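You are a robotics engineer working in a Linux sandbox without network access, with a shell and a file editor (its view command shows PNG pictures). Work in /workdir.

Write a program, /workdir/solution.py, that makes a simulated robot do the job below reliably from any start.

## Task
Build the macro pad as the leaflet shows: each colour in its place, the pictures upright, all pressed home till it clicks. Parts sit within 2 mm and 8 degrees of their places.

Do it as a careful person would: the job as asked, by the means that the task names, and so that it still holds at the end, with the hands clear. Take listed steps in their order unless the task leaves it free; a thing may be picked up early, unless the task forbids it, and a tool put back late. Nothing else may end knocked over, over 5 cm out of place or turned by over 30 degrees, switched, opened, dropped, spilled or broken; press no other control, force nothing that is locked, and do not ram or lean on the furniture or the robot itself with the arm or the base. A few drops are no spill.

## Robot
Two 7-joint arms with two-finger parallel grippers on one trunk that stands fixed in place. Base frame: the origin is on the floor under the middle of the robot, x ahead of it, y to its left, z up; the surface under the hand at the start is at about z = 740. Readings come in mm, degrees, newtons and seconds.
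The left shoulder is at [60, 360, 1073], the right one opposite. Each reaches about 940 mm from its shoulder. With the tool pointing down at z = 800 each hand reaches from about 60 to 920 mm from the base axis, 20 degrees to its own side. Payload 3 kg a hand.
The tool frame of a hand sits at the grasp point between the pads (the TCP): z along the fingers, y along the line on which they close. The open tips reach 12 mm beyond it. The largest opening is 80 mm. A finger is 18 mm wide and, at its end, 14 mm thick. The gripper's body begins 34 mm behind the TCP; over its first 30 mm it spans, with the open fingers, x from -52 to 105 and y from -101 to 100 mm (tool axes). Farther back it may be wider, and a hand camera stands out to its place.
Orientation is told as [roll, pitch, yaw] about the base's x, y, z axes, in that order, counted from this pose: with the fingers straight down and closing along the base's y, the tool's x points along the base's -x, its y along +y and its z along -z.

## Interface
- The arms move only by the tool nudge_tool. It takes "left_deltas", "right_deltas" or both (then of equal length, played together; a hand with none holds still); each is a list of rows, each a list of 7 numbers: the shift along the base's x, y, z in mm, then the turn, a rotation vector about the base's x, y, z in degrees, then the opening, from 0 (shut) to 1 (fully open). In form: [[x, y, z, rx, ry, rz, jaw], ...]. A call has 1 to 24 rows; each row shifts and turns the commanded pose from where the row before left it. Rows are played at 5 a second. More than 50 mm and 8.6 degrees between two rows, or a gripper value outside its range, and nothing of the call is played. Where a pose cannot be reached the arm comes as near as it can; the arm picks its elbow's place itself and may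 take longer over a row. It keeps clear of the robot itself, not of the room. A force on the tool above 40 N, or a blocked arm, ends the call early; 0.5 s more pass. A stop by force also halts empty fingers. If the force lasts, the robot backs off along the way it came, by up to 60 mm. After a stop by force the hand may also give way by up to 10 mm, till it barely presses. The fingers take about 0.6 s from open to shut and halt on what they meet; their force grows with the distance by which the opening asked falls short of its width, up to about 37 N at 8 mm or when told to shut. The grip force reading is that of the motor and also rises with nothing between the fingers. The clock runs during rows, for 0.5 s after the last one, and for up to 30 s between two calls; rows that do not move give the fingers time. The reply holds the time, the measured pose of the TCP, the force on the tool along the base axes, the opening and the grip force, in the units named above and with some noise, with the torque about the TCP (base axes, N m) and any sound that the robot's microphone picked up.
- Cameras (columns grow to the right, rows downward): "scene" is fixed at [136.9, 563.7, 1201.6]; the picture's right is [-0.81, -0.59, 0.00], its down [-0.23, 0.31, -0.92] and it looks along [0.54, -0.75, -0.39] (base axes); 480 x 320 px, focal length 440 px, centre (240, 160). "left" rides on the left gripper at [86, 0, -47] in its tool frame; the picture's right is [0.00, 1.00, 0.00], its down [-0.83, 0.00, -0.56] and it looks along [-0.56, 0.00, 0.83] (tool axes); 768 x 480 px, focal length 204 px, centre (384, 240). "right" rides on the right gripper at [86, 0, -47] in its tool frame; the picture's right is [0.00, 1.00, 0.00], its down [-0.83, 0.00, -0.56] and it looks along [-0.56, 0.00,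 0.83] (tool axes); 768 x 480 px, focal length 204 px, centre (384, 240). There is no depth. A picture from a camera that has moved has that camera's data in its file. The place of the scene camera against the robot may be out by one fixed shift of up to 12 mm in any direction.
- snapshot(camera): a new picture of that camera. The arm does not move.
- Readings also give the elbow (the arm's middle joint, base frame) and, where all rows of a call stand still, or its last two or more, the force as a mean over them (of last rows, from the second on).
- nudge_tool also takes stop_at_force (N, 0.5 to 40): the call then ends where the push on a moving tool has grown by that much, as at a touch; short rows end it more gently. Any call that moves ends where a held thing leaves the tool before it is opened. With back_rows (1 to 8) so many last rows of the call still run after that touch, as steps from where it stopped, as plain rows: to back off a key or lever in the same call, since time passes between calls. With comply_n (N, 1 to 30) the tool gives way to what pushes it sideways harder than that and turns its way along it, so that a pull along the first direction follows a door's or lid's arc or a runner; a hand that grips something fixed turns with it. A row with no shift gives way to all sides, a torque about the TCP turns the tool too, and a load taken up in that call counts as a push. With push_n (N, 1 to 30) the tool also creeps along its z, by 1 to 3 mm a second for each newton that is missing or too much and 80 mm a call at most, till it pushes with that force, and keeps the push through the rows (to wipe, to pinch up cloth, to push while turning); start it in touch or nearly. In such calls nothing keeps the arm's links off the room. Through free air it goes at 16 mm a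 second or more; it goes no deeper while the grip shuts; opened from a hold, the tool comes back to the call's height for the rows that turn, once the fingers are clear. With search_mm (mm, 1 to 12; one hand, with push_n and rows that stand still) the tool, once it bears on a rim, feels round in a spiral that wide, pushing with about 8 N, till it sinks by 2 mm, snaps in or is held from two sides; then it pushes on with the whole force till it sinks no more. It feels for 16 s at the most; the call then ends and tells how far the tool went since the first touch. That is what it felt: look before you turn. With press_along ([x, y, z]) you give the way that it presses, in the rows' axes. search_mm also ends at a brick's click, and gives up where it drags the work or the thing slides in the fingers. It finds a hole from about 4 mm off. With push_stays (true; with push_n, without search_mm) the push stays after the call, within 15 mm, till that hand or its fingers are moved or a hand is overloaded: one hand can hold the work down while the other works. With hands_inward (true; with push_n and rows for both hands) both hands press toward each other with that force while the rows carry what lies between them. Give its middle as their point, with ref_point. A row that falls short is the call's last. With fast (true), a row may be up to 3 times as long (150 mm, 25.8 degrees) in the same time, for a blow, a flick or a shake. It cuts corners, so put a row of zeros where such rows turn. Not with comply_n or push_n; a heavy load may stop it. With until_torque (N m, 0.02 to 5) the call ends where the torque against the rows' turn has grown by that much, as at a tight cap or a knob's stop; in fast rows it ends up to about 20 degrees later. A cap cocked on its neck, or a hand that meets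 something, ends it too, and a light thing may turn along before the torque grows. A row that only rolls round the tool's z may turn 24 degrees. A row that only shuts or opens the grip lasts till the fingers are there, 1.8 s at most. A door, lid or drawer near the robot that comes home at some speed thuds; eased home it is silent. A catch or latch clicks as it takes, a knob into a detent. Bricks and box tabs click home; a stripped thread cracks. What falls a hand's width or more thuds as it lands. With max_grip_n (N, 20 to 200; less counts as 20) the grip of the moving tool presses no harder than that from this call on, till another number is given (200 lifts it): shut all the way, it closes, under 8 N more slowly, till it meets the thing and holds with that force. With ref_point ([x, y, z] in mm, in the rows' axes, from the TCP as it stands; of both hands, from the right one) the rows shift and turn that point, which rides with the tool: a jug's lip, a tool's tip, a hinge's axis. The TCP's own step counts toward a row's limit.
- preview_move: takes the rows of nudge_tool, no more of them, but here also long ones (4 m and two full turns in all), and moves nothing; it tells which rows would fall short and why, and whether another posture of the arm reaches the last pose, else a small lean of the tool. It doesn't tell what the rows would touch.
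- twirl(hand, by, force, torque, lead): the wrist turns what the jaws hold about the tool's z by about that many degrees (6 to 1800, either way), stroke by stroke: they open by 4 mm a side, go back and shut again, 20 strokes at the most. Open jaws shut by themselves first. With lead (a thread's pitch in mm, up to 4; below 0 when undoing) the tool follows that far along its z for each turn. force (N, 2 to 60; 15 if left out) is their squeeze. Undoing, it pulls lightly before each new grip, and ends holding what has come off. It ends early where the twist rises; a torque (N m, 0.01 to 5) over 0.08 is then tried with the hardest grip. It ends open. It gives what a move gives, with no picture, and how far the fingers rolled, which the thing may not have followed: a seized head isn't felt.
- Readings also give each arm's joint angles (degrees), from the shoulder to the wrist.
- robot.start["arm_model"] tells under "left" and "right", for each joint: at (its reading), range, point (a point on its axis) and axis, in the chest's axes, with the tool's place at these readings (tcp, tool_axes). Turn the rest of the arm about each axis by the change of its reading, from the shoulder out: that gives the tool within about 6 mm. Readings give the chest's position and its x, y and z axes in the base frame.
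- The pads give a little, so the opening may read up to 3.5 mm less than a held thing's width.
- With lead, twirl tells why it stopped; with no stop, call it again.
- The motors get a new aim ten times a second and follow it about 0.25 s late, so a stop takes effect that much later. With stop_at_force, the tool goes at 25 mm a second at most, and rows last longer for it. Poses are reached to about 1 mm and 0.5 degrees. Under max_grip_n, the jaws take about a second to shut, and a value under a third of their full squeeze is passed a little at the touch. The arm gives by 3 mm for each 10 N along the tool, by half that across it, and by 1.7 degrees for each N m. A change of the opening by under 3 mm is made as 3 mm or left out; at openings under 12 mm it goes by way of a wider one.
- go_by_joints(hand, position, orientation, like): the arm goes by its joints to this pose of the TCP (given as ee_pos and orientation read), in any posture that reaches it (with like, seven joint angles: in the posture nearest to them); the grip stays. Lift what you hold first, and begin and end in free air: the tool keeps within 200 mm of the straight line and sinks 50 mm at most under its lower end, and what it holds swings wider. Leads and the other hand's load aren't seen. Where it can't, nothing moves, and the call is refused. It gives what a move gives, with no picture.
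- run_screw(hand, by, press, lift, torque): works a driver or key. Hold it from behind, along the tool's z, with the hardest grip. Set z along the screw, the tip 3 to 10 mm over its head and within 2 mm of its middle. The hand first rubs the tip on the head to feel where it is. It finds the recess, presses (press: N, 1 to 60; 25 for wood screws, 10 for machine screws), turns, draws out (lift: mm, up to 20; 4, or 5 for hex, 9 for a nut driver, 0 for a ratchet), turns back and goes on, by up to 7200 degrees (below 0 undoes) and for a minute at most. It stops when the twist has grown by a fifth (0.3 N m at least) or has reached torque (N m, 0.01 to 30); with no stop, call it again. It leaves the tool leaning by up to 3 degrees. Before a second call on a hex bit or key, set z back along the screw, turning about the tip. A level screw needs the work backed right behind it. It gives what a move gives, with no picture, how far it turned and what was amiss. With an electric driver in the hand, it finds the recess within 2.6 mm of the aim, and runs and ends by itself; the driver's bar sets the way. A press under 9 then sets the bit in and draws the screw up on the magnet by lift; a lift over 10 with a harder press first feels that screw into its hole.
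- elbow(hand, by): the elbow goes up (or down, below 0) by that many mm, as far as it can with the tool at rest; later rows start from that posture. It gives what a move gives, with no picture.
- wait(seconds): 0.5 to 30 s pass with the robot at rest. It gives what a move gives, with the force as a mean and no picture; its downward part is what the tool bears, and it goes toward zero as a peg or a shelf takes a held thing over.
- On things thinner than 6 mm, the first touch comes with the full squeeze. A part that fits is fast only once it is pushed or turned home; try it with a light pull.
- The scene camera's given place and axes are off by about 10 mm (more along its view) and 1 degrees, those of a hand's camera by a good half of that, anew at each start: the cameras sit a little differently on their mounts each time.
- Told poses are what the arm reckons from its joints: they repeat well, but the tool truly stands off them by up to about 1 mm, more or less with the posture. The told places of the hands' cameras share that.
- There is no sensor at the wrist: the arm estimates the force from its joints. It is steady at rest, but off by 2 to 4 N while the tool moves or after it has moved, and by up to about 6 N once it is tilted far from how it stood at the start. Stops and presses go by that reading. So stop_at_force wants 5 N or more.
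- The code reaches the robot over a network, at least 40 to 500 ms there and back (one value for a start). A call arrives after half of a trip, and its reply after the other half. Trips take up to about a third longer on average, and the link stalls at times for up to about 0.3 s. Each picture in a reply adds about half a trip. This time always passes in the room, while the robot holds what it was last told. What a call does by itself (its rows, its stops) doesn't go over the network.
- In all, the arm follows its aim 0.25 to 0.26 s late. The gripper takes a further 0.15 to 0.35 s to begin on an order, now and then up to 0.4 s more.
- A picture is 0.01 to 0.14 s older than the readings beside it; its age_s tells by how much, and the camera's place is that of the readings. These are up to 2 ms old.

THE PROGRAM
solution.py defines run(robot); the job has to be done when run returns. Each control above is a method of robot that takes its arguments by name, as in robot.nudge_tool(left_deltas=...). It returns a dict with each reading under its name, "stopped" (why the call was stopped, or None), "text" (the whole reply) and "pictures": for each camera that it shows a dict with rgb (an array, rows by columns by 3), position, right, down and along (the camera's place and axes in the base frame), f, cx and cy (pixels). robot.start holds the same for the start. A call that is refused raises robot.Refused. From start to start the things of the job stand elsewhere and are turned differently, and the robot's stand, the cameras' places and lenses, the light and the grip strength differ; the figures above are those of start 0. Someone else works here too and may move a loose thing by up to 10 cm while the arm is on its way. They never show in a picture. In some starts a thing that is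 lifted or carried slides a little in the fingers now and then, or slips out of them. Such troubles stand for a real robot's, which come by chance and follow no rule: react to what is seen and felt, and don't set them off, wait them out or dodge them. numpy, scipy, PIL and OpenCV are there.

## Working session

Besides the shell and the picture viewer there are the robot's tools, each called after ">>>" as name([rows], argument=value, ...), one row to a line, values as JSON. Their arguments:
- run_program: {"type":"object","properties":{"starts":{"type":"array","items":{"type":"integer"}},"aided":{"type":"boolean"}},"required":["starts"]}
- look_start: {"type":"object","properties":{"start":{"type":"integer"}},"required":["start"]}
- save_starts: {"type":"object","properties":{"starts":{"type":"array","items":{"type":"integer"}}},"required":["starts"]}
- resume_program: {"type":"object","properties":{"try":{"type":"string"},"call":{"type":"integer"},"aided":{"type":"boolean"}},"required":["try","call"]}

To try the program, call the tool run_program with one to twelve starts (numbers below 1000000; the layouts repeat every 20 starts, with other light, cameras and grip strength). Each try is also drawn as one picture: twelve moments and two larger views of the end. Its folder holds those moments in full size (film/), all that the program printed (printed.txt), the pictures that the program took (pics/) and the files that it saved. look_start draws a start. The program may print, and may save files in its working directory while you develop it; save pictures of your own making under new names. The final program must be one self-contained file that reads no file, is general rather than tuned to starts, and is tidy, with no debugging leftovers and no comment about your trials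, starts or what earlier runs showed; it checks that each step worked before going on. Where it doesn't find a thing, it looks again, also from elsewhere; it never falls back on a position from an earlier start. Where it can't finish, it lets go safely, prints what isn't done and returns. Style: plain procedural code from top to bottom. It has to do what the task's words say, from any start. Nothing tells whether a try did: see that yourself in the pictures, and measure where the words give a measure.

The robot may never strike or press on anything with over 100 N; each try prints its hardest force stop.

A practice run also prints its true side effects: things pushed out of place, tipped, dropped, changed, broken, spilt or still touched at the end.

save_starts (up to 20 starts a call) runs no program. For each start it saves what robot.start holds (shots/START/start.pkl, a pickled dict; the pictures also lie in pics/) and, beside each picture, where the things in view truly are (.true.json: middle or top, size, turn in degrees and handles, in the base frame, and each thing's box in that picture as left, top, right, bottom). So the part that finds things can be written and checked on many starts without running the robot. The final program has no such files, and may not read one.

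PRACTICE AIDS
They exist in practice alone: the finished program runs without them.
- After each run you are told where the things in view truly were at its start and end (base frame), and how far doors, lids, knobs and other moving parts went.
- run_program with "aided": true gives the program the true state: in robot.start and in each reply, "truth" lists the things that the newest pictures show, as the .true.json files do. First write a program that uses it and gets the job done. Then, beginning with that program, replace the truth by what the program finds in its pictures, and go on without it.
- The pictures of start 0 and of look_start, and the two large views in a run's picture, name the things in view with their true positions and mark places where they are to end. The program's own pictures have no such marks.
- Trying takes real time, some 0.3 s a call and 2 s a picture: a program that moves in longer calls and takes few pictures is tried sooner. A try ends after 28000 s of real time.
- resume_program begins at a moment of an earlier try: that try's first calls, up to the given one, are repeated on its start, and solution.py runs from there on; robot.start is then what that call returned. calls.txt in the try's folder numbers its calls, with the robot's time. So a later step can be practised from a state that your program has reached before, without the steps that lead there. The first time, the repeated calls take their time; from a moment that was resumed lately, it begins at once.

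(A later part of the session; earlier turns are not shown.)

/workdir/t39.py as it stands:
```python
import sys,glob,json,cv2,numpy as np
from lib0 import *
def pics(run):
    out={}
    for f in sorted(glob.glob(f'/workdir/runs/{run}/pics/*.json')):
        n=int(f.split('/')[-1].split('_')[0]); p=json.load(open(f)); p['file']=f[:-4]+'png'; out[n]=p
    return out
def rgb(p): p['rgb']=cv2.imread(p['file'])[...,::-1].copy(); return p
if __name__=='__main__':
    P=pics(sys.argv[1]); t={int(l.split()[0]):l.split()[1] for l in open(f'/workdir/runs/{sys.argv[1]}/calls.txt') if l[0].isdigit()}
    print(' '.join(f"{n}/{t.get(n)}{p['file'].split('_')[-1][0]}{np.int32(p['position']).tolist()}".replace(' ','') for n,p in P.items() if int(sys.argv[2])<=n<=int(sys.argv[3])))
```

>>> resume_program(try="053_start490", call=522)

```text
start 490: the program ran to its end; ended at 891 s after 0 calls; force stops 1, the hardest at 40 N; side effects: macro switch0 is still touched; picture: runs/058_start490/film.png
truly, at the start (base frame, mm): circuit board middle [603.0, 115.0, 775.0], turned -90.0 degrees; switch plate middle [701.0, 115.0, 761.0], turned -90.0 degrees; volume knob middle [751.0, -141.0, 756.0], turned 31.0 degrees; red switch middle [536.0, -196.0, 749.0], turned 87.0 degrees; orange play keycap middle [529.0, -156.0, 745.0], turned 3.0 degrees; yellow switch middle [756.0, -292.0, 757.0], turned -126.0 degrees; teal camera keycap middle [562.0, 9.0, 753.0], turned 176.0 degrees; blue switch middle [532.0, -339.0, 749.0], turned -57.0 degrees; white bell keycap middle [607.0, -210.0, 753.0], turned -96.0 degrees; green switch middle [637.0, -306.0, 757.0], turned -94.0 degrees; red microphone keycap middle [705.0, -338.0, 753.0], turned 113.0 degrees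; white switch middle [507.0, -43.0, 748.0], turned -2.0 degrees; pink heart keycap middle [645.0, -245.0, 753.0], turned -178.0 degrees; purple switch middle [764.0, -3.0, 757.0], turned -47.0 degrees; black flash keycap middle [564.0, -158.0, 753.0], turned 32.0 degrees; macro pad base middle [630.0, -80.0, 760.0], turned -90.0 degrees
truly, at the end (base frame, mm): circuit board middle [630.0, -80.0, 777.0], turned -90.0 degrees; switch plate middle [630.0, -80.0, 768.0], turned -90.0 degrees; volume knob middle [751.0, -141.0, 756.0], turned 31.0 degrees; red switch middle [450.0, 0.0, 749.0], turned -177.0 degrees; orange play keycap middle [529.0, -156.0, 745.0], turned 3.0 degrees; yellow switch middle [645.0, -64.0, 772.0], turned -90.0 degrees; teal camera keycap middle [562.0, 9.0, 753.0], turned 176.0 degrees; blue switch middle [645.0, -94.0, 772.0], turned -90.0 degrees; white bell keycap middle [607.0, -210.0, 753.0], turned -96.0 degrees; green switch middle [637.0, -306.0, 757.0], turned -94.0 degrees; red microphone keycap middle [705.0, -338.0, 753.0], turned 113.0 degrees; white switch middle [615.0, -64.0, 772.0], turned 0.0 degrees; pink heart keycap middle [645.0, -245.0, 753.0], turned -179.0 degrees; purple switch middle [615.0, -94.0, 772.0], turned 0.0 degrees; black flash keycap middle [564.0, -158.0, 753.0], turned 32.0 degrees; macro pad base middle [630.0, -80.0, 760.0], turned -90.0 degrees
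stopped: None | [449.8, -0.5, 759.4] [1.3, -0.1, 0.4] | ['time: 890.6', "left joints allow a turn about the tool's z of: [210.0, -200.0]", 'stops so far: 1, the hardest at 40 N']
```

>>> resume_program(try="053_start490", call=399)

```text
start 490: the program ran to its end; ended at 690 s after 0 calls; force stops 1, the hardest at 40 N; side effects: macro switch1 is still touched; picture: runs/059_start490/film.png
truly, at the start (base frame, mm): circuit board middle [603.0, 115.0, 775.0], turned -90.0 degrees; switch plate middle [701.0, 115.0, 761.0], turned -90.0 degrees; volume knob middle [751.0, -141.0, 756.0], turned 31.0 degrees; red switch middle [536.0, -196.0, 749.0], turned 87.0 degrees; orange play keycap middle [529.0, -156.0, 745.0], turned 3.0 degrees; yellow switch middle [756.0, -292.0, 757.0], turned -126.0 degrees; teal camera keycap middle [562.0, 9.0, 753.0], turned 176.0 degrees; blue switch middle [532.0, -339.0, 749.0], turned -57.0 degrees; white bell keycap middle [607.0, -210.0, 753.0], turned -96.0 degrees; green switch middle [637.0, -306.0, 757.0], turned -94.0 degrees; red microphone keycap middle [705.0, -338.0, 753.0], turned 113.0 degrees; white switch middle [507.0, -43.0, 748.0], turned -2.0 degrees; pink heart keycap middle [645.0, -245.0, 753.0], turned -178.0 degrees; purple switch middle [764.0, -3.0, 757.0], turned -47.0 degrees; black flash keycap middle [564.0, -158.0, 753.0], turned 32.0 degrees; macro pad base middle [630.0, -80.0, 760.0], turned -90.0 degrees
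truly, at the end (base frame, mm): circuit board middle [630.0, -80.0, 777.0], turned -90.0 degrees; switch plate middle [630.0, -80.0, 768.0], turned -90.0 degrees; volume knob middle [751.0, -141.0, 756.0], turned 31.0 degrees; red switch middle [536.0, -196.0, 749.0], turned 87.0 degrees; orange play keycap middle [529.0, -156.0, 745.0], turned 3.0 degrees; yellow switch middle [646.0, -64.0, 807.0], turned -89.0 degrees; teal camera keycap middle [562.0, 9.0, 753.0], turned 176.0 degrees; blue switch middle [645.0, -94.0, 772.0], turned -90.0 degrees; white bell keycap middle [607.0, -210.0, 753.0], turned -96.0 degrees; green switch middle [637.0, -306.0, 757.0], turned -94.0 degrees; red microphone keycap middle [705.0, -338.0, 753.0], turned 113.0 degrees; white switch middle [507.0, -43.0, 748.0], turned -2.0 degrees; pink heart keycap middle [645.0, -245.0, 753.0], turned -179.0 degrees; purple switch middle [615.0, -94.0, 772.0], turned 0.0 degrees; black flash keycap middle [564.0, -158.0, 753.0], turned 32.0 degrees; macro pad base middle [630.0, -80.0, 760.0], turned -90.0 degrees
stopped: None | [559.2, 519.5, 899.7] [1.2, -1.1, 0.4] | ['time: 689.6', "right joints allow a turn about the tool's z of: [210.0, -180.0]", 'stops so far: 1, the hardest at 40 N']
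```

```bash
cd /workdir && python3 - <<'E'
from t39 import *
P=pics('053_start490'); T=[]
for n in (437,439,478,480):
    p=rgb(P[n]); R=np.c_[p['right'],p['down'],p['along']]; q=(np.array([645,-64,774.])-p['position'])@R
    u,v=(q[:2]/q[2]*p['f']+(p['cx'],p['cy'])).astype(int)
    T.append(cv2.resize(p['rgb'][v-50:v+50,u-55:u+55],None,fx=4,fy=4,interpolation=cv2.INTER_CUBIC))
cv2.imwrite('/tmp/y.png',np.hstack(T)[...,::-1])
E
```

```text
(no output)
```

View /tmp/y.png

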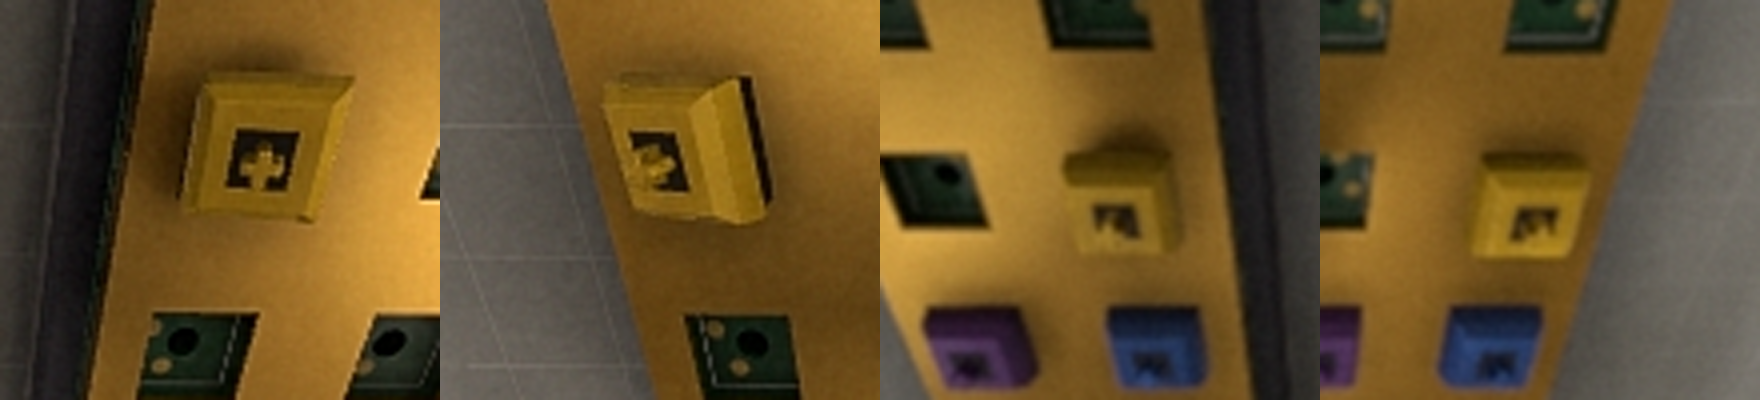

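```bash
cd /workdir && cat > solution.py <<'E'
def run(robot):
    s=robot.start
    print('stopped:',s.get('stopped'),'|',s['right_ee_pos'],s['right_orientation'],s['right_contact_force'],s['right_gripper_width'],'|',[l for l in s['text'].split('\n') if not l.startswith(('left_','right_','chest'))])
E
awk 'NR>=324 && NR<=400 {printf "%s:%.1f%s ", $1,$2-l,substr($4,1,1)} {l=$2}' runs/053_start490/calls.txt
```

```text
324:1.8n 325:2.3n 326:1.4n 327:1.7n 328:3.5n 329:2.4n 330:2.2n 331:1.3n 332:1.4n 333:1.6n 334:2.2n 335:3.3n 336:0.1s 337:1.6n 338:0.1s 339:2.6n 340:0.0s 341:1.9n 342:0.0s 343:3.0n 344:2.1n 345:1.6n 346:1.8n 347:1.3n 348:1.6n 349:2.4n 350:1.8n 351:2.7n 352:1.1n 353:1.4n 354:1.8n 355:1.7n 356:1.6n 357:0.1s 358:1.6n 359:0.1s 360:1.9n 361:1.5n 362:2.0n 363:1.8n 364:1.6n 365:1.3n 366:1.3n 367:1.4n 368:1.5n 369:2.6n 370:0.1s 371:1.8n 372:0.1s 373:3.3n 374:0.1s 375:1.8n 376:0.1s 377:4.4n 378:2.1n 379:1.6n 380:2.0n 381:1.4n 382:1.5n 383:3.4n 384:1.8n 385:2.6n 386:1.1n 387:1.4n 388:1.8n 389:1.7n 390:1.6n 391:0.1s 392:1.6n 393:0.1s 394:2.6n 395:2.2n 396:1.6n 397:1.7n 398:1.4n 399:1.5n 400:2.5n 
```

>>> resume_program(try="053_start490", call=366)

```text
start 490: the program ran to its end; ended at 636 s after 0 calls; force stops 1, the hardest at 40 N; side effects: macro switch5 is still touched; picture: runs/060_start490/film.png
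truly, at the start (base frame, mm): circuit board middle [603.0, 115.0, 775.0], turned -90.0 degrees; switch plate middle [701.0, 115.0, 761.0], turned -90.0 degrees; volume knob middle [751.0, -141.0, 756.0], turned 31.0 degrees; red switch middle [536.0, -196.0, 749.0], turned 87.0 degrees; orange play keycap middle [529.0, -156.0, 745.0], turned 3.0 degrees; yellow switch middle [756.0, -292.0, 757.0], turned -126.0 degrees; teal camera keycap middle [562.0, 9.0, 753.0], turned 176.0 degrees; blue switch middle [532.0, -339.0, 749.0], turned -57.0 degrees; white bell keycap middle [607.0, -210.0, 753.0], turned -96.0 degrees; green switch middle [637.0, -306.0, 757.0], turned -94.0 degrees; red microphone keycap middle [705.0, -338.0, 753.0], turned 113.0 degrees; white switch middle [507.0, -43.0, 748.0], turned -2.0 degrees; pink heart keycap middle [645.0, -245.0, 753.0], turned -178.0 degrees; purple switch middle [764.0, -3.0, 757.0], turned -47.0 degrees; black flash keycap middle [564.0, -158.0, 753.0], turned 32.0 degrees; macro pad base middle [630.0, -80.0, 760.0], turned -90.0 degrees
truly, at the end (base frame, mm): circuit board middle [630.0, -80.0, 777.0], turned -90.0 degrees; switch plate middle [630.0, -80.0, 768.0], turned -90.0 degrees; volume knob middle [751.0, -141.0, 756.0], turned 31.0 degrees; red switch middle [536.0, -196.0, 749.0], turned 87.0 degrees; orange play keycap middle [529.0, -156.0, 745.0], turned 3.0 degrees; yellow switch middle [756.0, -292.0, 757.0], turned -126.0 degrees; teal camera keycap middle [562.0, 9.0, 753.0], turned 176.0 degrees; blue switch middle [645.0, -94.0, 772.0], turned -90.0 degrees; white bell keycap middle [607.0, -210.0, 753.0], turned -96.0 degrees; green switch middle [637.0, -306.0, 757.0], turned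 -94.0 degrees; red microphone keycap middle [705.0, -338.0, 753.0], turned 113.0 degrees; white switch middle [507.0, -43.0, 748.0], turned -2.0 degrees; pink heart keycap middle [645.0, -245.0, 753.0], turned -179.0 degrees; purple switch middle [615.0, -94.0, 772.0], turned 0.0 degrees; black flash keycap middle [564.0, -158.0, 753.0], turned 32.0 degrees; macro pad base middle [630.0, -80.0, 760.0], turned -90.0 degrees
stopped: None | [615.4, -93.8, 793.6] [0.0, -0.1, 0.0] [-0.6, 0.4, 1.2] 0.0 | ['time: 635.6', "right joints allow a turn about the tool's z of: [130.0, -270.0]", 'stops so far: 1, the hardest at 40 N']
```

>>> resume_program(try="053_start490", call=351)

```text
start 490: the program ran to its end; ended at 615 s after 0 calls; force stops 0; side effects: macro switch5 is still touched; picture: runs/061_start490/film.png
truly, at the start (base frame, mm): circuit board middle [603.0, 115.0, 775.0], turned -90.0 degrees; switch plate middle [701.0, 115.0, 761.0], turned -90.0 degrees; volume knob middle [751.0, -141.0, 756.0], turned 31.0 degrees; red switch middle [536.0, -196.0, 749.0], turned 87.0 degrees; orange play keycap middle [529.0, -156.0, 745.0], turned 3.0 degrees; yellow switch middle [756.0, -292.0, 757.0], turned -126.0 degrees; teal camera keycap middle [562.0, 9.0, 753.0], turned 176.0 degrees; blue switch middle [532.0, -339.0, 749.0], turned -57.0 degrees; white bell keycap middle [607.0, -210.0, 753.0], turned -96.0 degrees; green switch middle [637.0, -306.0, 757.0], turned -94.0 degrees; red microphone keycap middle [705.0, -338.0, 753.0], turned 113.0 degrees; white switch middle [507.0, -43.0, 748.0], turned -2.0 degrees; pink heart keycap middle [645.0, -245.0, 753.0], turned -178.0 degrees; purple switch middle [764.0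, -3.0, 757.0], turned -47.0 degrees; black flash keycap middle [564.0, -158.0, 753.0], turned 32.0 degrees; macro pad base middle [630.0, -80.0, 760.0], turned -90.0 degrees
truly, at the end (base frame, mm): circuit board middle [630.0, -80.0, 777.0], turned -90.0 degrees; switch plate middle [630.0, -80.0, 768.0], turned -90.0 degrees; volume knob middle [751.0, -141.0, 756.0], turned 31.0 degrees; red switch middle [536.0, -196.0, 749.0], turned 87.0 degrees; orange play keycap middle [529.0, -156.0, 745.0], turned 3.0 degrees; yellow switch middle [756.0, -292.0, 757.0], turned -126.0 degrees; teal camera keycap middle [562.0, 9.0, 753.0], turned 176.0 degrees; blue switch middle [645.0, -94.0, 772.0], turned -90.0 degrees; white bell keycap middle [607.0, -210.0, 753.0], turned -96.0 degrees; green switch middle [637.0, -306.0, 757.0], turned -94.0 degrees; red microphone keycap middle [705.0, -338.0, 753.0], turned 113.0 degrees; white switch middle [507.0, -43.0, 748.0], turned -2.0 degrees; pink heart keycap middle [645.0, -245.0, 753.0], turned -178.0 degrees; purple switch middle [615.0, -94.0, 773.0], turned 0.0 degrees; black flash keycap middle [564.0, -158.0, 753.0], turned 32.0 degrees; macro pad base middle [630.0, -80.0, 760.0], turned -90.0 degrees
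stopped: None | [614.6, -93.8, 783.9] [0.0, 0.2, 0.0] [-0.1, -0.8, 0.4] 14.7 | ['time: 614.8', "right joints allow a turn about the tool's z of: [130.0, -270.0]"]
```

>>> resume_program(try="053_start490", call=365)

```text
start 490: the program ran to its end; ended at 634 s after 0 calls; force stops 1, the hardest at 40 N; side effects: macro switch5 is still touched; picture: runs/062_start490/film.png
truly, at the start (base frame, mm): circuit board middle [603.0, 115.0, 775.0], turned -90.0 degrees; switch plate middle [701.0, 115.0, 761.0], turned -90.0 degrees; volume knob middle [751.0, -141.0, 756.0], turned 31.0 degrees; red switch middle [536.0, -196.0, 749.0], turned 87.0 degrees; orange play keycap middle [529.0, -156.0, 745.0], turned 3.0 degrees; yellow switch middle [756.0, -292.0, 757.0], turned -126.0 degrees; teal camera keycap middle [562.0, 9.0, 753.0], turned 176.0 degrees; blue switch middle [532.0, -339.0, 749.0], turned -57.0 degrees; white bell keycap middle [607.0, -210.0, 753.0], turned -96.0 degrees; green switch middle [637.0, -306.0, 757.0], turned -94.0 degrees; red microphone keycap middle [705.0, -338.0, 753.0], turned 113.0 degrees; white switch middle [507.0, -43.0, 748.0], turned -2.0 degrees; pink heart keycap middle [645.0, -245.0, 753.0], turned -178.0 degrees; purple switch middle [764.0, -3.0, 757.0], turned -47.0 degrees; black flash keycap middle [564.0, -158.0, 753.0], turned 32.0 degrees; macro pad base middle [630.0, -80.0, 760.0], turned -90.0 degrees
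truly, at the end (base frame, mm): circuit board middle [630.0, -80.0, 777.0], turned -90.0 degrees; switch plate middle [630.0, -80.0, 768.0], turned -90.0 degrees; volume knob middle [751.0, -141.0, 756.0], turned 31.0 degrees; red switch middle [536.0, -196.0, 749.0], turned 87.0 degrees; orange play keycap middle [529.0, -156.0, 745.0], turned 3.0 degrees; yellow switch middle [756.0, -292.0, 757.0], turned -126.0 degrees; teal camera keycap middle [562.0, 9.0, 753.0], turned 176.0 degrees; blue switch middle [645.0, -94.0, 772.0], turned -90.0 degrees; white bell keycap middle [607.0, -210.0, 753.0], turned -96.0 degrees; green switch middle [637.0, -306.0, 757.0], turned -94.0 degrees; red microphone keycap middle [705.0, -338.0, 753.0], turned 113.0 degrees; white switch middle [507.0, -43.0, 748.0], turned -2.0 degrees; pink heart keycap middle [645.0, -245.0, 753.0], turned -179.0 degrees; purple switch middle [615.0, -94.0, 772.0], turned 0.0 degrees; black flash keycap middle [564.0, -158.0, 753.0], turned 32.0 degrees; macro pad base middle [630.0, -80.0, 760.0], turned -90.0 degrees
stopped: None | [615.3, -93.9, 793.5] [0.1, -0.4, 0.0] [1.7, -0.2, 7.9] 0.0 | ['time: 634.3', "right joints allow a turn about the tool's z of: [130.0, -270.0]", 'heard: snap', 'stops so far: 1, the hardest at 40 N']
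```

>>> resume_program(try="053_start490", call=362)

```text
start 490: the program ran to its end; ended at 630 s after 0 calls; force stops 1, the hardest at 40 N; side effects: none; picture: runs/063_start490/film.png
truly, at the start (base frame, mm): circuit board middle [603.0, 115.0, 775.0], turned -90.0 degrees; switch plate middle [701.0, 115.0, 761.0], turned -90.0 degrees; volume knob middle [751.0, -141.0, 756.0], turned 31.0 degrees; red switch middle [536.0, -196.0, 749.0], turned 87.0 degrees; orange play keycap middle [529.0, -156.0, 745.0], turned 3.0 degrees; yellow switch middle [756.0, -292.0, 757.0], turned -126.0 degrees; teal camera keycap middle [562.0, 9.0, 753.0], turned 176.0 degrees; blue switch middle [532.0, -339.0, 749.0], turned -57.0 degrees; white bell keycap middle [607.0, -210.0, 753.0], turned -96.0 degrees; green switch middle [637.0, -306.0, 757.0], turned -94.0 degrees; red microphone keycap middle [705.0, -338.0, 753.0], turned 113.0 degrees; white switch middle [507.0, -43.0, 748.0], turned -2.0 degrees; pink heart keycap middle [645.0, -245.0, 753.0], turned -178.0 degrees; purple switch middle [764.0, -3.0, 757.0], turned -47.0 degrees; black flash keycap middle [564.0, -158.0, 753.0], turned 32.0 degrees; macro pad base middle [630.0, -80.0, 760.0], turned -90.0 degrees
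truly, at the end (base frame, mm): circuit board middle [630.0, -80.0, 777.0], turned -90.0 degrees; switch plate middle [630.0, -80.0, 768.0], turned -90.0 degrees; volume knob middle [751.0, -141.0, 756.0], turned 31.0 degrees; red switch middle [536.0, -196.0, 749.0], turned 87.0 degrees; orange play keycap middle [529.0, -156.0, 745.0], turned 3.0 degrees; yellow switch middle [756.0, -292.0, 757.0], turned -126.0 degrees; teal camera keycap middle [562.0, 9.0, 753.0], turned 176.0 degrees; blue switch middle [645.0, -94.0, 772.0], turned -90.0 degrees; white bell keycap middle [607.0, -210.0, 753.0], turned -96.0 degrees; green switch middle [637.0, -306.0, 757.0], turned -94.0 degrees; red microphone keycap middle [705.0, -338.0, 753.0], turned 113.0 degrees; white switch middle [507.0, -43.0, 748.0], turned -2.0 degrees; pink heart keycap middle [645.0, -245.0, 753.0], turned -178.0 degrees; purple switch middle [615.0, -94.0, 773.0], turned 0.0 degrees; black flash keycap middle [564.0, -158.0, 753.0], turned 32.0 degrees; macro pad base middle [630.0, -80.0, 760.0], turned -90.0 degrees
stopped: None | [615.3, -94.2, 800.0] [0.0, -0.1, 0.0] [0.0, 0.2, -1.7] 0.0 | ['time: 629.6', "right joints allow a turn about the tool's z of: [130.0, -270.0]", 'stops so far: 1, the hardest at 40 N']
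```

>>> resume_program(try="053_start490", call=354)

```text
start 490: the program ran to its end; ended at 619 s after 0 calls; force stops 1, the hardest at 40 N; side effects: none; picture: runs/064_start490/film.png
truly, at the start (base frame, mm): circuit board middle [603.0, 115.0, 775.0], turned -90.0 degrees; switch plate middle [701.0, 115.0, 761.0], turned -90.0 degrees; volume knob middle [751.0, -141.0, 756.0], turned 31.0 degrees; red switch middle [536.0, -196.0, 749.0], turned 87.0 degrees; orange play keycap middle [529.0, -156.0, 745.0], turned 3.0 degrees; yellow switch middle [756.0, -292.0, 757.0], turned -126.0 degrees; teal camera keycap middle [562.0, 9.0, 753.0], turned 176.0 degrees; blue switch middle [532.0, -339.0, 749.0], turned -57.0 degrees; white bell keycap middle [607.0, -210.0, 753.0], turned -96.0 degrees; green switch middle [637.0, -306.0, 757.0], turned -94.0 degrees; red microphone keycap middle [705.0, -338.0, 753.0], turned 113.0 degrees; white switch middle [507.0, -43.0, 748.0], turned -2.0 degrees; pink heart keycap middle [645.0, -245.0, 753.0], turned -178.0 degrees; purple switch middle [764.0, -3.0, 757.0], turned -47.0 degrees; black flash keycap middle [564.0, -158.0, 753.0], turned 32.0 degrees; macro pad base middle [630.0, -80.0, 760.0], turned -90.0 degrees
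truly, at the end (base frame, mm): circuit board middle [630.0, -80.0, 777.0], turned -90.0 degrees; switch plate middle [630.0, -80.0, 768.0], turned -90.0 degrees; volume knob middle [751.0, -141.0, 756.0], turned 31.0 degrees; red switch middle [536.0, -196.0, 749.0], turned 87.0 degrees; orange play keycap middle [529.0, -156.0, 745.0], turned 3.0 degrees; yellow switch middle [756.0, -292.0, 757.0], turned -126.0 degrees; teal camera keycap middle [562.0, 9.0, 753.0], turned 176.0 degrees; blue switch middle [645.0, -94.0, 772.0], turned -90.0 degrees; white bell keycap middle [607.0, -210.0, 753.0], turned -96.0 degrees; green switch middle [637.0, -306.0, 757.0], turned -94.0 degrees; red microphone keycap middle [705.0, -338.0, 753.0], turned 113.0 degrees; white switch middle [507.0, -43.0, 748.0], turned -2.0 degrees; pink heart keycap middle [645.0, -245.0, 753.0], turned -178.0 degrees; purple switch middle [615.0, -94.0, 773.0], turned 0.0 degrees; black flash keycap middle [564.0, -158.0, 753.0], turned 32.0 degrees; macro pad base middle [630.0, -80.0, 760.0], turned -90.0 degrees
stopped: None | [614.6, -93.9, 818.2] [0.0, 0.2, 0.0] [-0.3, -1.0, -1.4] 19.7 | ['time: 619.1', "right joints allow a turn about the tool's z of: [130.0, -270.0]", 'stops so far: 1, the hardest at 40 N']
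```

>>> resume_program(try="053_start490", call=352)

```text
start 490: the program ran to its end; ended at 616 s after 0 calls; force stops 1, the hardest at 40 N; side effects: macro plate is still touched; picture: runs/065_start490/film.png
truly, at the start (base frame, mm): circuit board middle [603.0, 115.0, 775.0], turned -90.0 degrees; switch plate middle [701.0, 115.0, 761.0], turned -90.0 degrees; volume knob middle [751.0, -141.0, 756.0], turned 31.0 degrees; red switch middle [536.0, -196.0, 749.0], turned 87.0 degrees; orange play keycap middle [529.0, -156.0, 745.0], turned 3.0 degrees; yellow switch middle [756.0, -292.0, 757.0], turned -126.0 degrees; teal camera keycap middle [562.0, 9.0, 753.0], turned 176.0 degrees; blue switch middle [532.0, -339.0, 749.0], turned -57.0 degrees; white bell keycap middle [607.0, -210.0, 753.0], turned -96.0 degrees; green switch middle [637.0, -306.0, 757.0], turned -94.0 degrees; red microphone keycap middle [705.0, -338.0, 753.0], turned 113.0 degrees; white switch middle [507.0, -43.0, 748.0], turned -2.0 degrees; pink heart keycap middle [645.0, -245.0, 753.0], turned -178.0 degrees; purple switch middle [764.0, -3.0, 757.0], turned -47.0 degrees; black flash keycap middle [564.0, -158.0, 753.0], turned 32.0 degrees; macro pad base middle [630.0, -80.0, 760.0], turned -90.0 degrees
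truly, at the end (base frame, mm): circuit board middle [630.0, -80.0, 777.0], turned -90.0 degrees; switch plate middle [630.0, -80.0, 768.0], turned -90.0 degrees; volume knob middle [751.0, -141.0, 756.0], turned 31.0 degrees; red switch middle [536.0, -196.0, 749.0], turned 87.0 degrees; orange play keycap middle [529.0, -156.0, 745.0], turned 3.0 degrees; yellow switch middle [756.0, -292.0, 757.0], turned -126.0 degrees; teal camera keycap middle [562.0, 9.0, 753.0], turned 176.0 degrees; blue switch middle [645.0, -94.0, 772.0], turned -90.0 degrees; white bell keycap middle [607.0, -210.0, 753.0], turned -96.0 degrees; green switch middle [637.0, -306.0, 757.0], turned -94.0 degrees; red microphone keycap middle [705.0, -338.0, 753.0], turned 113.0 degrees; white switch middle [507.0, -43.0, 748.0], turned -2.0 degrees; pink heart keycap middle [645.0, -245.0, 753.0], turned -178.0 degrees; purple switch middle [615.0, -94.0, 773.0], turned 0.0 degrees; black flash keycap middle [564.0, -158.0, 753.0], turned 32.0 degrees; macro pad base middle [630.0, -80.0, 760.0], turned -90.0 degrees
stopped: stopped in row 1 (right hand): the force on the tool passed its limit at 40 N (the readings are from after the stop); the commanded pose is now the measured one | [614.5, -94.0, 783.2] [0.0, 0.2, 0.0] [-1.0, -0.7, 0.0] 19.7 | ['time: 615.9', "right joints allow a turn about the tool's z of: [130.0, -270.0]", 'stops so far: 1, the hardest at 40 N', 'stopped in row 1 (right hand): the force on the tool passed its limit at 40 N (the readings are from after the stop); the commanded pose is now the measured one']
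```

```bash
cd /workdir && cp sol_v5.py solution.py && cmp solution.py runs/053_start490/solution.py
```

```text
(no output)
```

>>> run_program(starts=[513,534,555,576,597,518,539])

```text
start 513: the program ran to its end; ended at 1272 s after 767 calls; force stops 0; side effects: none; picture: runs/066_start513/film.png
truly, at the start (base frame, mm): circuit board middle [653.0, 215.0, 775.0], turned -90.0 degrees; switch plate middle [751.0, 215.0, 761.0], turned -90.0 degrees; volume knob middle [832.0, -86.0, 748.0], turned -138.0 degrees; red switch middle [604.0, 2.0, 757.0], turned -120.0 degrees; orange play keycap middle [608.0, -58.0, 753.0], turned -173.0 degrees; yellow switch middle [739.0, -50.0, 757.0], turned -166.0 degrees; teal camera keycap middle [590.0, 54.0, 751.0], turned -155.0 degrees; blue switch middle [810.0, -237.0, 757.0], turned -55.0 degrees; white bell keycap middle [603.0, -193.0, 753.0], turned -38.0 degrees; green switch middle [683.0, -211.0, 757.0], turned 123.0 degrees; red microphone keycap middle [646.0, -220.0, 753.0], turned -97.0 degrees; white switch middle [697.0, -167.0, 757.0], turned 14.0 degrees; pink heart keycap middle [721.0, -237.0, 753.0], turned -25.0 degrees; purple switch middle [845.0, -140.0, 749.0], turned 37.0 degrees; black flash keycap middle [657.0, -129.0, 753.0], turned 158.0 degrees; macro pad base middle [680.0, 20.0, 760.0], turned -90.0 degrees
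truly, at the end (base frame, mm): circuit board middle [680.0, 20.0, 777.0], turned -90.0 degrees; switch plate middle [679.0, 20.0, 768.0], turned -90.0 degrees; volume knob middle [680.0, -26.0, 785.0], turned -83.0 degrees; red switch middle [694.0, 66.0, 772.0], turned -90.0 degrees; orange play keycap middle [694.0, 66.0, 782.0], turned -90.0 degrees; yellow switch middle [694.0, 36.0, 772.0], turned -90.0 degrees; teal camera keycap middle [694.0, 36.0, 782.0], turned -90.0 degrees; white bell keycap middle [695.0, 6.0, 782.0], turned -90.0 degrees; green switch middle [664.0, 66.0, 772.0], turned 90.0 degrees; red microphone keycap middle [664.0, 66.0, 782.0], turned -89.0 degrees; white switch middle [664.0, 36.0, 772.0], turned 0.0 degrees; pink heart keycap middle [664.0, 36.0, 782.0], turned -90.0 degrees; purple switch middle [665.0, 6.0, 772.0], turned -180.0 degrees; black flash keycap middle [665.0, 6.0, 782.0], turned -89.0 degrees; teal t-shirt middle [730.0, 770.0, 742.0], its own corners (two of the hem, then the upper outer ends) [[362.0, 1019.0, 742.0], [363.0, 521.0, 742.0], [912.0, 408.0, 741.0], [911.0, 1133.0, 741.0]], the middle of its top edge [1043.0, 771.0, 742.0], 100% lying open; blue lead middle [870.0, -761.0, 743.0]
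The macro pad is built, with every part pressed home.

start 534: the program ran to its end; ended at 1724 s after 879 calls; force stops 0; side effects: none; picture: runs/066_start534/film.png
truly, at the start (base frame, mm): circuit board middle [553.0, 215.0, 775.0], turned -90.0 degrees; switch plate middle [651.0, 215.0, 761.0], turned -90.0 degrees; volume knob middle [713.0, 153.0, 756.0], turned 122.0 degrees; red switch middle [534.0, -107.0, 757.0], turned 13.0 degrees; orange play keycap middle [544.0, -147.0, 753.0], turned 0.0 degrees; yellow switch middle [649.0, 55.0, 757.0], turned 98.0 degrees; teal camera keycap middle [506.0, -12.0, 753.0], turned -131.0 degrees; blue switch middle [697.0, -241.0, 757.0], turned -48.0 degrees; white bell keycap middle [504.0, -49.0, 753.0], turned 156.0 degrees; green switch middle [673.0, -206.0, 760.0], turned -90.0 degrees; red microphone keycap middle [477.0, -193.0, 745.0], turned 84.0 degrees; white switch middle [519.0, -232.0, 757.0], turned 121.0 degrees; pink heart keycap middle [499.0, -148.0, 753.0], turned 83.0 degrees; purple switch middle [729.0, -184.0, 749.0], turned -95.0 degrees; black flash keycap middle [481.0, 48.0, 745.0], turned -56.0 degrees; macro pad base middle [580.0, 20.0, 760.0], turned -90.0 degrees
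truly, at the end (base frame, mm): circuit board middle [580.0, 21.0, 777.0], turned -90.0 degrees; switch plate middle [580.0, 20.0, 768.0], turned -90.0 degrees; volume knob middle [580.0, -25.0, 785.0], turned 110.0 degrees; orange play keycap middle [595.0, 66.0, 782.0], turned -90.0 degrees; yellow switch middle [595.0, 36.0, 772.0], turned 90.0 degrees; teal camera keycap middle [595.0, 36.0, 782.0], turned -90.0 degrees; blue switch middle [595.0, 6.0, 772.0], turned -90.0 degrees; white bell keycap middle [595.0, 6.0, 782.0], turned -90.0 degrees; red microphone keycap middle [565.0, 66.0, 782.0], turned -90.0 degrees; pink heart keycap middle [565.0, 36.0, 782.0], turned -90.0 degrees; purple switch middle [565.0, 6.0, 772.0], turned -90.0 degrees; black flash keycap middle [565.0, 6.0, 782.0], turned -90.0 degrees; teal t-shirt middle [630.0, 770.0, 742.0], its own corners (two of the hem, then the upper outer ends) [[263.0, 1019.0, 742.0], [263.0, 521.0, 742.0], [813.0, 408.0, 741.0], [812.0, 1132.0, 741.0]], the middle of its top edge [943.0, 770.0, 742.0], 100% lying open; blue lead middle [770.0, -761.0, 743.0]; blue plug middle [874.0, -735.0, 747.0], turned -90.0 degrees; blue plug middle [874.0, -787.0, 747.0], turned -90.0 degrees
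The macro pad is built, with every part pressed home.

start 555: the program ran to its end; ended at 1762 s after 920 calls; force stops 0; side effects: none; picture: runs/066_start555/film.png
truly, at the start (base frame, mm): circuit board middle [553.0, 215.0, 775.0], turned -90.0 degrees; switch plate middle [651.0, 215.0, 761.0], turned -90.0 degrees; volume knob middle [707.0, 7.0, 756.0], turned 21.0 degrees; red switch middle [486.0, -164.0, 748.0], turned -89.0 degrees; orange play keycap middle [749.0, -233.0, 745.0], turned -146.0 degrees; yellow switch middle [751.0, -48.0, 749.0], turned 90.0 degrees; teal camera keycap middle [483.0, 21.0, 745.0], turned -170.0 degrees; blue switch middle [524.0, 51.0, 757.0], turned 86.0 degrees; white bell keycap middle [539.0, -196.0, 753.0], turned -20.0 degrees; green switch middle [480.0, -223.0, 749.0], turned -101.0 degrees; red microphone keycap middle [575.0, -158.0, 753.0], turned -87.0 degrees; white switch middle [515.0, -111.0, 757.0], turned 93.0 degrees; pink heart keycap middle [651.0, -236.0, 753.0], turned 39.0 degrees; purple switch middle [649.0, 80.0, 757.0], turned 57.0 degrees; black flash keycap middle [502.0, -25.0, 753.0], turned -18.0 degrees; macro pad leaflet middle [901.0, 77.0, 873.0], turned -96.0 degrees
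truly, at the end (base frame, mm): circuit board middle [580.0, 20.0, 777.0], turned -90.0 degrees; switch plate middle [580.0, 20.0, 768.0], turned -90.0 degrees; volume knob middle [580.0, -26.0, 785.0], turned -5.0 degrees; red switch middle [594.0, 66.0, 772.0], turned 0.0 degrees; orange play keycap middle [594.0, 66.0, 782.0], turned -89.0 degrees; yellow switch middle [595.0, 36.0, 772.0], turned -180.0 degrees; teal camera keycap middle [595.0, 36.0, 782.0], turned -90.0 degrees; blue switch middle [595.0, 6.0, 772.0], turned 90.0 degrees; white bell keycap middle [595.0, 6.0, 782.0], turned -90.0 degrees; green switch middle [564.0, 66.0, 772.0], turned -179.0 degrees; red microphone keycap middle [564.0, 66.0, 782.0], turned -90.0 degrees; white switch middle [565.0, 36.0, 772.0], turned 90.0 degrees; pink heart keycap middle [565.0, 36.0, 782.0], turned -90.0 degrees; purple switch middle [565.0, 6.0, 772.0], turned 90.0 degrees; black flash keycap middle [565.0, 6.0, 782.0], turned -90.0 degrees; teal t-shirt middle [630.0, 770.0, 742.0], its own corners (two of the hem, then the upper outer ends) [[262.0, 1019.0, 742.0], [263.0, 521.0, 742.0], [812.0, 408.0, 741.0], [811.0, 1133.0, 741.0]], the middle of its top edge [943.0, 770.0, 742.0], 100% lying open
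The macro pad is built, with every part pressed home.

start 576: the program ran to its end; ended at 1329 s after 784 calls; force stops 0; side effects: none; picture: runs/066_start576/film.png
truly, at the start (base frame, mm): circuit board middle [603.0, 215.0, 775.0], turned -90.0 degrees; switch plate middle [701.0, 215.0, 761.0], turned -90.0 degrees; volume knob middle [784.0, 158.0, 751.0], turned 99.0 degrees; red switch middle [652.0, -240.0, 757.0], turned 81.0 degrees; orange play keycap middle [533.0, -44.0, 749.0], turned -150.0 degrees; yellow switch middle [781.0, 89.0, 749.0], turned -55.0 degrees; teal camera keycap middle [804.0, -241.0, 745.0], turned 121.0 degrees; blue switch middle [525.0, 46.0, 749.0], turned 128.0 degrees; white bell keycap middle [537.0, -225.0, 750.0], turned 103.0 degrees; green switch middle [601.0, -237.0, 757.0], turned -40.0 degrees; red microphone keycap middle [548.0, -102.0, 753.0], turned -159.0 degrees; white switch middle [644.0, -89.0, 757.0], turned 121.0 degrees; pink heart keycap middle [589.0, -117.0, 753.0], turned 12.0 degrees; purple switch middle [747.0, -64.0, 757.0], turned 85.0 degrees; black flash keycap middle [637.0, 124.0, 753.0], turned 55.0 degrees; macro pad base middle [630.0, 20.0, 760.0], turned -90.0 degrees
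truly, at the end (base frame, mm): circuit board middle [630.0, 21.0, 777.0], turned -90.0 degrees; switch plate middle [630.0, 20.0, 768.0], turned -90.0 degrees; volume knob middle [630.0, -25.0, 785.0], turned -123.0 degrees; orange play keycap middle [645.0, 66.0, 782.0], turned -91.0 degrees; teal camera keycap middle [645.0, 36.0, 782.0], turned -90.0 degrees; white bell keycap middle [645.0, 6.0, 782.0], turned -91.0 degrees; green switch middle [615.0, 66.0, 772.0], turned 0.0 degrees; red microphone keycap middle [615.0, 66.0, 782.0], turned -89.0 degrees; pink heart keycap middle [615.0, 36.0, 782.0], turned -90.0 degrees; purple switch middle [615.0, 6.0, 772.0], turned 90.0 degrees; black flash keycap middle [615.0, 6.0, 782.0], turned -90.0 degrees; teal t-shirt middle [680.0, 770.0, 742.0], its own corners (two of the hem, then the upper outer ends) [[312.0, 1019.0, 742.0], [313.0, 521.0, 742.0], [862.0, 408.0, 741.0], [861.0, 1133.0, 741.0]], the middle of its top edge [993.0, 770.0, 742.0], 100% lying open; blue lead middle [820.0, -761.0, 743.0]; blue plug middle [924.0, -735.0, 747.0], turned -90.0 degrees
The macro pad is built, with every part pressed home.

start 597: the program ran to its end; ended at 1496 s after 923 calls; force stops 0; side effects: none; picture: runs/066_start597/film.png
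truly, at the start (base frame, mm): circuit board middle [603.0, 265.0, 775.0], turned -90.0 degrees; switch plate middle [701.0, 265.0, 761.0], turned -90.0 degrees; volume knob middle [793.0, 231.0, 748.0], turned -176.0 degrees; red switch middle [547.0, -44.0, 757.0], turned -31.0 degrees; orange play keycap middle [597.0, -193.0, 753.0], turned -29.0 degrees; yellow switch middle [689.0, 7.0, 757.0], turned 109.0 degrees; teal camera keycap middle [780.0, -195.0, 745.0], turned 127.0 degrees; blue switch middle [530.0, -133.0, 749.0], turned 156.0 degrees; white bell keycap middle [677.0, -183.0, 753.0], turned 30.0 degrees; green switch middle [525.0, -1.0, 748.0], turned -88.0 degrees; red microphone keycap middle [625.0, -108.0, 753.0], turned -87.0 degrees; white switch middle [569.0, 46.0, 757.0], turned -58.0 degrees; pink heart keycap middle [564.0, 117.0, 753.0], turned -68.0 degrees; purple switch middle [790.0, -3.0, 749.0], turned -83.0 degrees; black flash keycap middle [641.0, -148.0, 753.0], turned 86.0 degrees; macro pad base middle [630.0, 70.0, 760.0], turned -90.0 degrees
truly, at the end (base frame, mm): circuit board middle [629.0, 71.0, 777.0], turned -90.0 degrees; switch plate middle [630.0, 70.0, 768.0], turned -90.0 degrees; volume knob middle [629.0, 25.0, 785.0], turned 130.0 degrees; red switch middle [645.0, 116.0, 772.0], turned 0.0 degrees; orange play keycap middle [645.0, 116.0, 782.0], turned -90.0 degrees; yellow switch middle [645.0, 86.0, 772.0], turned -180.0 degrees; teal camera keycap middle [645.0, 86.0, 782.0], turned -90.0 degrees; blue switch middle [645.0, 56.0, 772.0], turned 0.0 degrees; white bell keycap middle [645.0, 56.0, 782.0], turned -90.0 degrees; red microphone keycap middle [615.0, 116.0, 782.0], turned -90.0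 degrees; white switch middle [615.0, 86.0, 772.0], turned -90.0 degrees; pink heart keycap middle [615.0, 86.0, 782.0], turned -90.0 degrees; purple switch middle [615.0, 56.0, 772.0], turned 0.0 degrees; black flash keycap middle [615.0, 56.0, 782.0], turned -90.0 degrees; teal t-shirt middle [680.0, 820.0, 742.0], its own corners (two of the hem, then the upper outer ends) [[312.0, 1069.0, 742.0], [313.0, 571.0, 742.0], [862.0, 458.0, 741.0], [861.0, 1183.0, 741.0]], the middle of its top edge [993.0, 820.0, 742.0], 100% lying open; blue lead middle [820.0, -711.0, 743.0]
The blue switch slipped out of the fingers and has to be found again.
The macro pad is built, with every part pressed home.

start 518: the program ran to its end; ended at 1386 s after 824 calls; force stops 0; side effects: none; picture: runs/066_start518/film.png
truly, at the start (base frame, mm): circuit board middle [603.0, 215.0, 775.0], turned -90.0 degrees; switch plate middle [701.0, 215.0, 761.0], turned -90.0 degrees; volume knob middle [780.0, -167.0, 748.0], turned -18.0 degrees; red switch middle [530.0, -42.0, 749.0], turned -7.0 degrees; orange play keycap middle [694.0, -230.0, 753.0], turned -84.0 degrees; yellow switch middle [755.0, -110.0, 757.0], turned -94.0 degrees; teal camera keycap middle [644.0, 163.0, 753.0], turned 4.0 degrees; blue switch middle [551.0, 34.0, 757.0], turned 141.0 degrees; white bell keycap middle [589.0, -205.0, 753.0], turned 178.0 degrees; green switch middle [614.0, -152.0, 757.0], turned -19.0 degrees; red microphone keycap middle [536.0, -121.0, 750.0], turned 149.0 degrees; white switch middle [637.0, -118.0, 757.0], turned -84.0 degrees; pink heart keycap middle [533.0, 150.0, 745.0], turned -90.0 degrees; purple switch middle [729.0, 88.0, 757.0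], turned 108.0 degrees; black flash keycap middle [532.0, -219.0, 749.0], turned -26.0 degrees; macro pad base middle [630.0, 20.0, 760.0], turned -90.0 degrees
truly, at the end (base frame, mm): circuit board middle [630.0, 20.0, 777.0], turned -90.0 degrees; switch plate middle [630.0, 20.0, 768.0], turned -90.0 degrees; volume knob middle [630.0, -26.0, 785.0], turned -68.0 degrees; red switch middle [644.0, 66.0, 772.0], turned -89.0 degrees; orange play keycap middle [644.0, 66.0, 782.0], turned -90.0 degrees; yellow switch middle [645.0, 36.0, 772.0], turned -179.0 degrees; teal camera keycap middle [645.0, 36.0, 782.0], turned -90.0 degrees; blue switch middle [645.0, 6.0, 772.0], turned -179.0 degrees; white bell keycap middle [645.0, 6.0, 782.0], turned -90.0 degrees; green switch middle [614.0, 66.0, 772.0], turned 0.0 degrees; red microphone keycap middle [614.0, 66.0, 782.0], turned -90.0 degrees; white switch middle [615.0, 36.0, 772.0], turned -89.0 degrees; pink heart keycap middle [615.0, 36.0, 782.0], turned -90.0 degrees; purple switch middle [615.0, 6.0, 772.0], turned 91.0 degrees; black flash keycap middle [615.0, 6.0, 782.0], turned -89.0 degrees; teal t-shirt middle [680.0, 770.0, 742.0], its own corners (two of the hem, then the upper outer ends) [[312.0, 1019.0, 742.0], [313.0, 521.0, 742.0], [862.0, 408.0, 741.0], [861.0, 1133.0, 741.0]], the middle of its top edge [993.0, 770.0, 742.0], 100% lying open
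The macro pad is built, with every part pressed home.

start 539: the program ran to its end; ended at 1664 s after 950 calls; force stops 0; side effects: none; picture: runs/066_start539/film.png
truly, at the start (base frame, mm): circuit board middle [553.0, 215.0, 775.0], turned -90.0 degrees; switch plate middle [651.0, 215.0, 761.0], turned -90.0 degrees; volume knob middle [731.0, -99.0, 751.0], turned -95.0 degrees; red switch middle [538.0, -182.0, 757.0], turned 129.0 degrees; orange play keycap middle [500.0, 42.0, 753.0], turned 136.0 degrees; yellow switch middle [643.0, 67.0, 757.0], turned -64.0 degrees; teal camera keycap middle [563.0, -242.0, 753.0], turned 91.0 degrees; blue switch middle [627.0, -110.0, 760.0], turned -90.0 degrees; white bell keycap middle [476.0, -127.0, 745.0], turned -40.0 degrees; green switch middle [743.0, -237.0, 749.0], turned 28.0 degrees; red microphone keycap middle [481.0, -21.0, 745.0], turned -93.0 degrees; white switch middle [500.0, -57.0, 757.0], turned 68.0 degrees; pink heart keycap middle [527.0, -233.0, 753.0], turned 167.0 degrees; purple switch middle [725.0, 22.0, 749.0], turned 155.0 degrees; black flash keycap middle [488.0, 111.0, 751.0], turned 70.0 degrees; macro pad base middle [580.0, 20.0, 760.0], turned -90.0 degrees
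truly, at the end (base frame, mm): circuit board middle [579.0, 20.0, 777.0], turned -90.0 degrees; switch plate middle [580.0, 20.0, 768.0], turned -90.0 degrees; volume knob middle [579.0, -26.0, 785.0], turned -152.0 degrees; red switch middle [595.0, 66.0, 772.0], turned 90.0 degrees; orange play keycap middle [595.0, 66.0, 782.0], turned -90.0 degrees; yellow switch middle [595.0, 36.0, 772.0], turned 0.0 degrees; teal camera keycap middle [595.0, 36.0, 782.0], turned -90.0 degrees; blue switch middle [595.0, 6.0, 772.0], turned -90.0 degrees; white bell keycap middle [595.0, 6.0, 782.0], turned -90.0 degrees; green switch middle [565.0, 66.0, 772.0], turned 0.0 degrees; red microphone keycap middle [565.0, 66.0, 782.0], turned -90.0 degrees; white switch middle [565.0, 36.0, 772.0], turned 89.0 degrees; pink heart keycap middle [565.0, 36.0, 782.0], turned -89.0 degrees; purple switch middle [565.0, 6.0, 772.0], turned 0.0 degrees; black flash keycap middle [565.0, 6.0, 782.0], turned -90.0 degrees; teal t-shirt middle [630.0, 770.0, 742.0], its own corners (two of the hem, then the upper outer ends) [[263.0, 1019.0, 742.0], [263.0, 521.0, 742.0], [813.0, 408.0, 741.0], [812.0, 1132.0, 741.0]], the middle of its top edge [943.0, 770.0, 742.0], 100% lying open
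The macro pad is built, with every part pressed home.
```

```bash
cd /workdir && cat > /tmp/sw.py <<'E'
import sys; sys.path.insert(0,'/workdir')
from t39 import *
base={'053_start406':(630,-30),'053_start427':(580,-80),'053_start448':(580,20),'053_start469':(580,-30),'053_start490':(630,-80),'053_start411':(629,120),'053_start432':(679,71),
'066_start513':(680,20),'066_start534':(580,20),'066_start555':(580,20),'066_start576':(630,20),'066_start597':(630,70),'066_start518':(630,20),'066_start539':(580,20)}
def top(p,bx,by,z):
    u,v=np.meshgrid(np.arange(-76,76,.33),np.arange(36,-36,-.33))
    pts=np.dstack([bx+v,by-u,z+0*u]); R=np.c_[p['right'],p['down'],p['along']]
    q=(pts-p['position'])@R; uv=np.float32(q[...,:2]/np.maximum(q[...,2:],1)*p['f']+(p['cx'],p['cy']))
    return cv2.remap(rgb(p)['rgb'],uv,None,cv2.INTER_CUBIC)
tiles=[]
for run,(bx,by) in base.items():
    P=pics(run); ns=sorted(P)
    near=lambda n,z0,z1: z0<P[n]['position'][2]<z1 and np.hypot(P[n]['position'][0]-bx,P[n]['position'][1]-by)<95
    lastsw=max(n for n in ns if near(n,864,872.5) and near(ns[ns.index(n)-1],864,872.5))
    a=top(P[lastsw],bx,by,777); last=[n for n in ns if near(n,874,890)][-2:]
    b=top(P[min(last,key=lambda n:np.hypot(P[n]['position'][0]-bx,P[n]['position'][1]-by))],bx,by,788)
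    cv2.putText(a,run[-3:],(4,20),0,.7,(255,255,255),2)
    tiles.append(np.hstack([a,b]))
o=np.vstack([np.hstack(tiles[i:i+2]) for i in range(0,14,2)])
cv2.imwrite('/tmp/sw.png',o[...,::-1]); print(o.shape)
E
python3 /tmp/sw.py
```

```text
(1533, 1844, 3)
```

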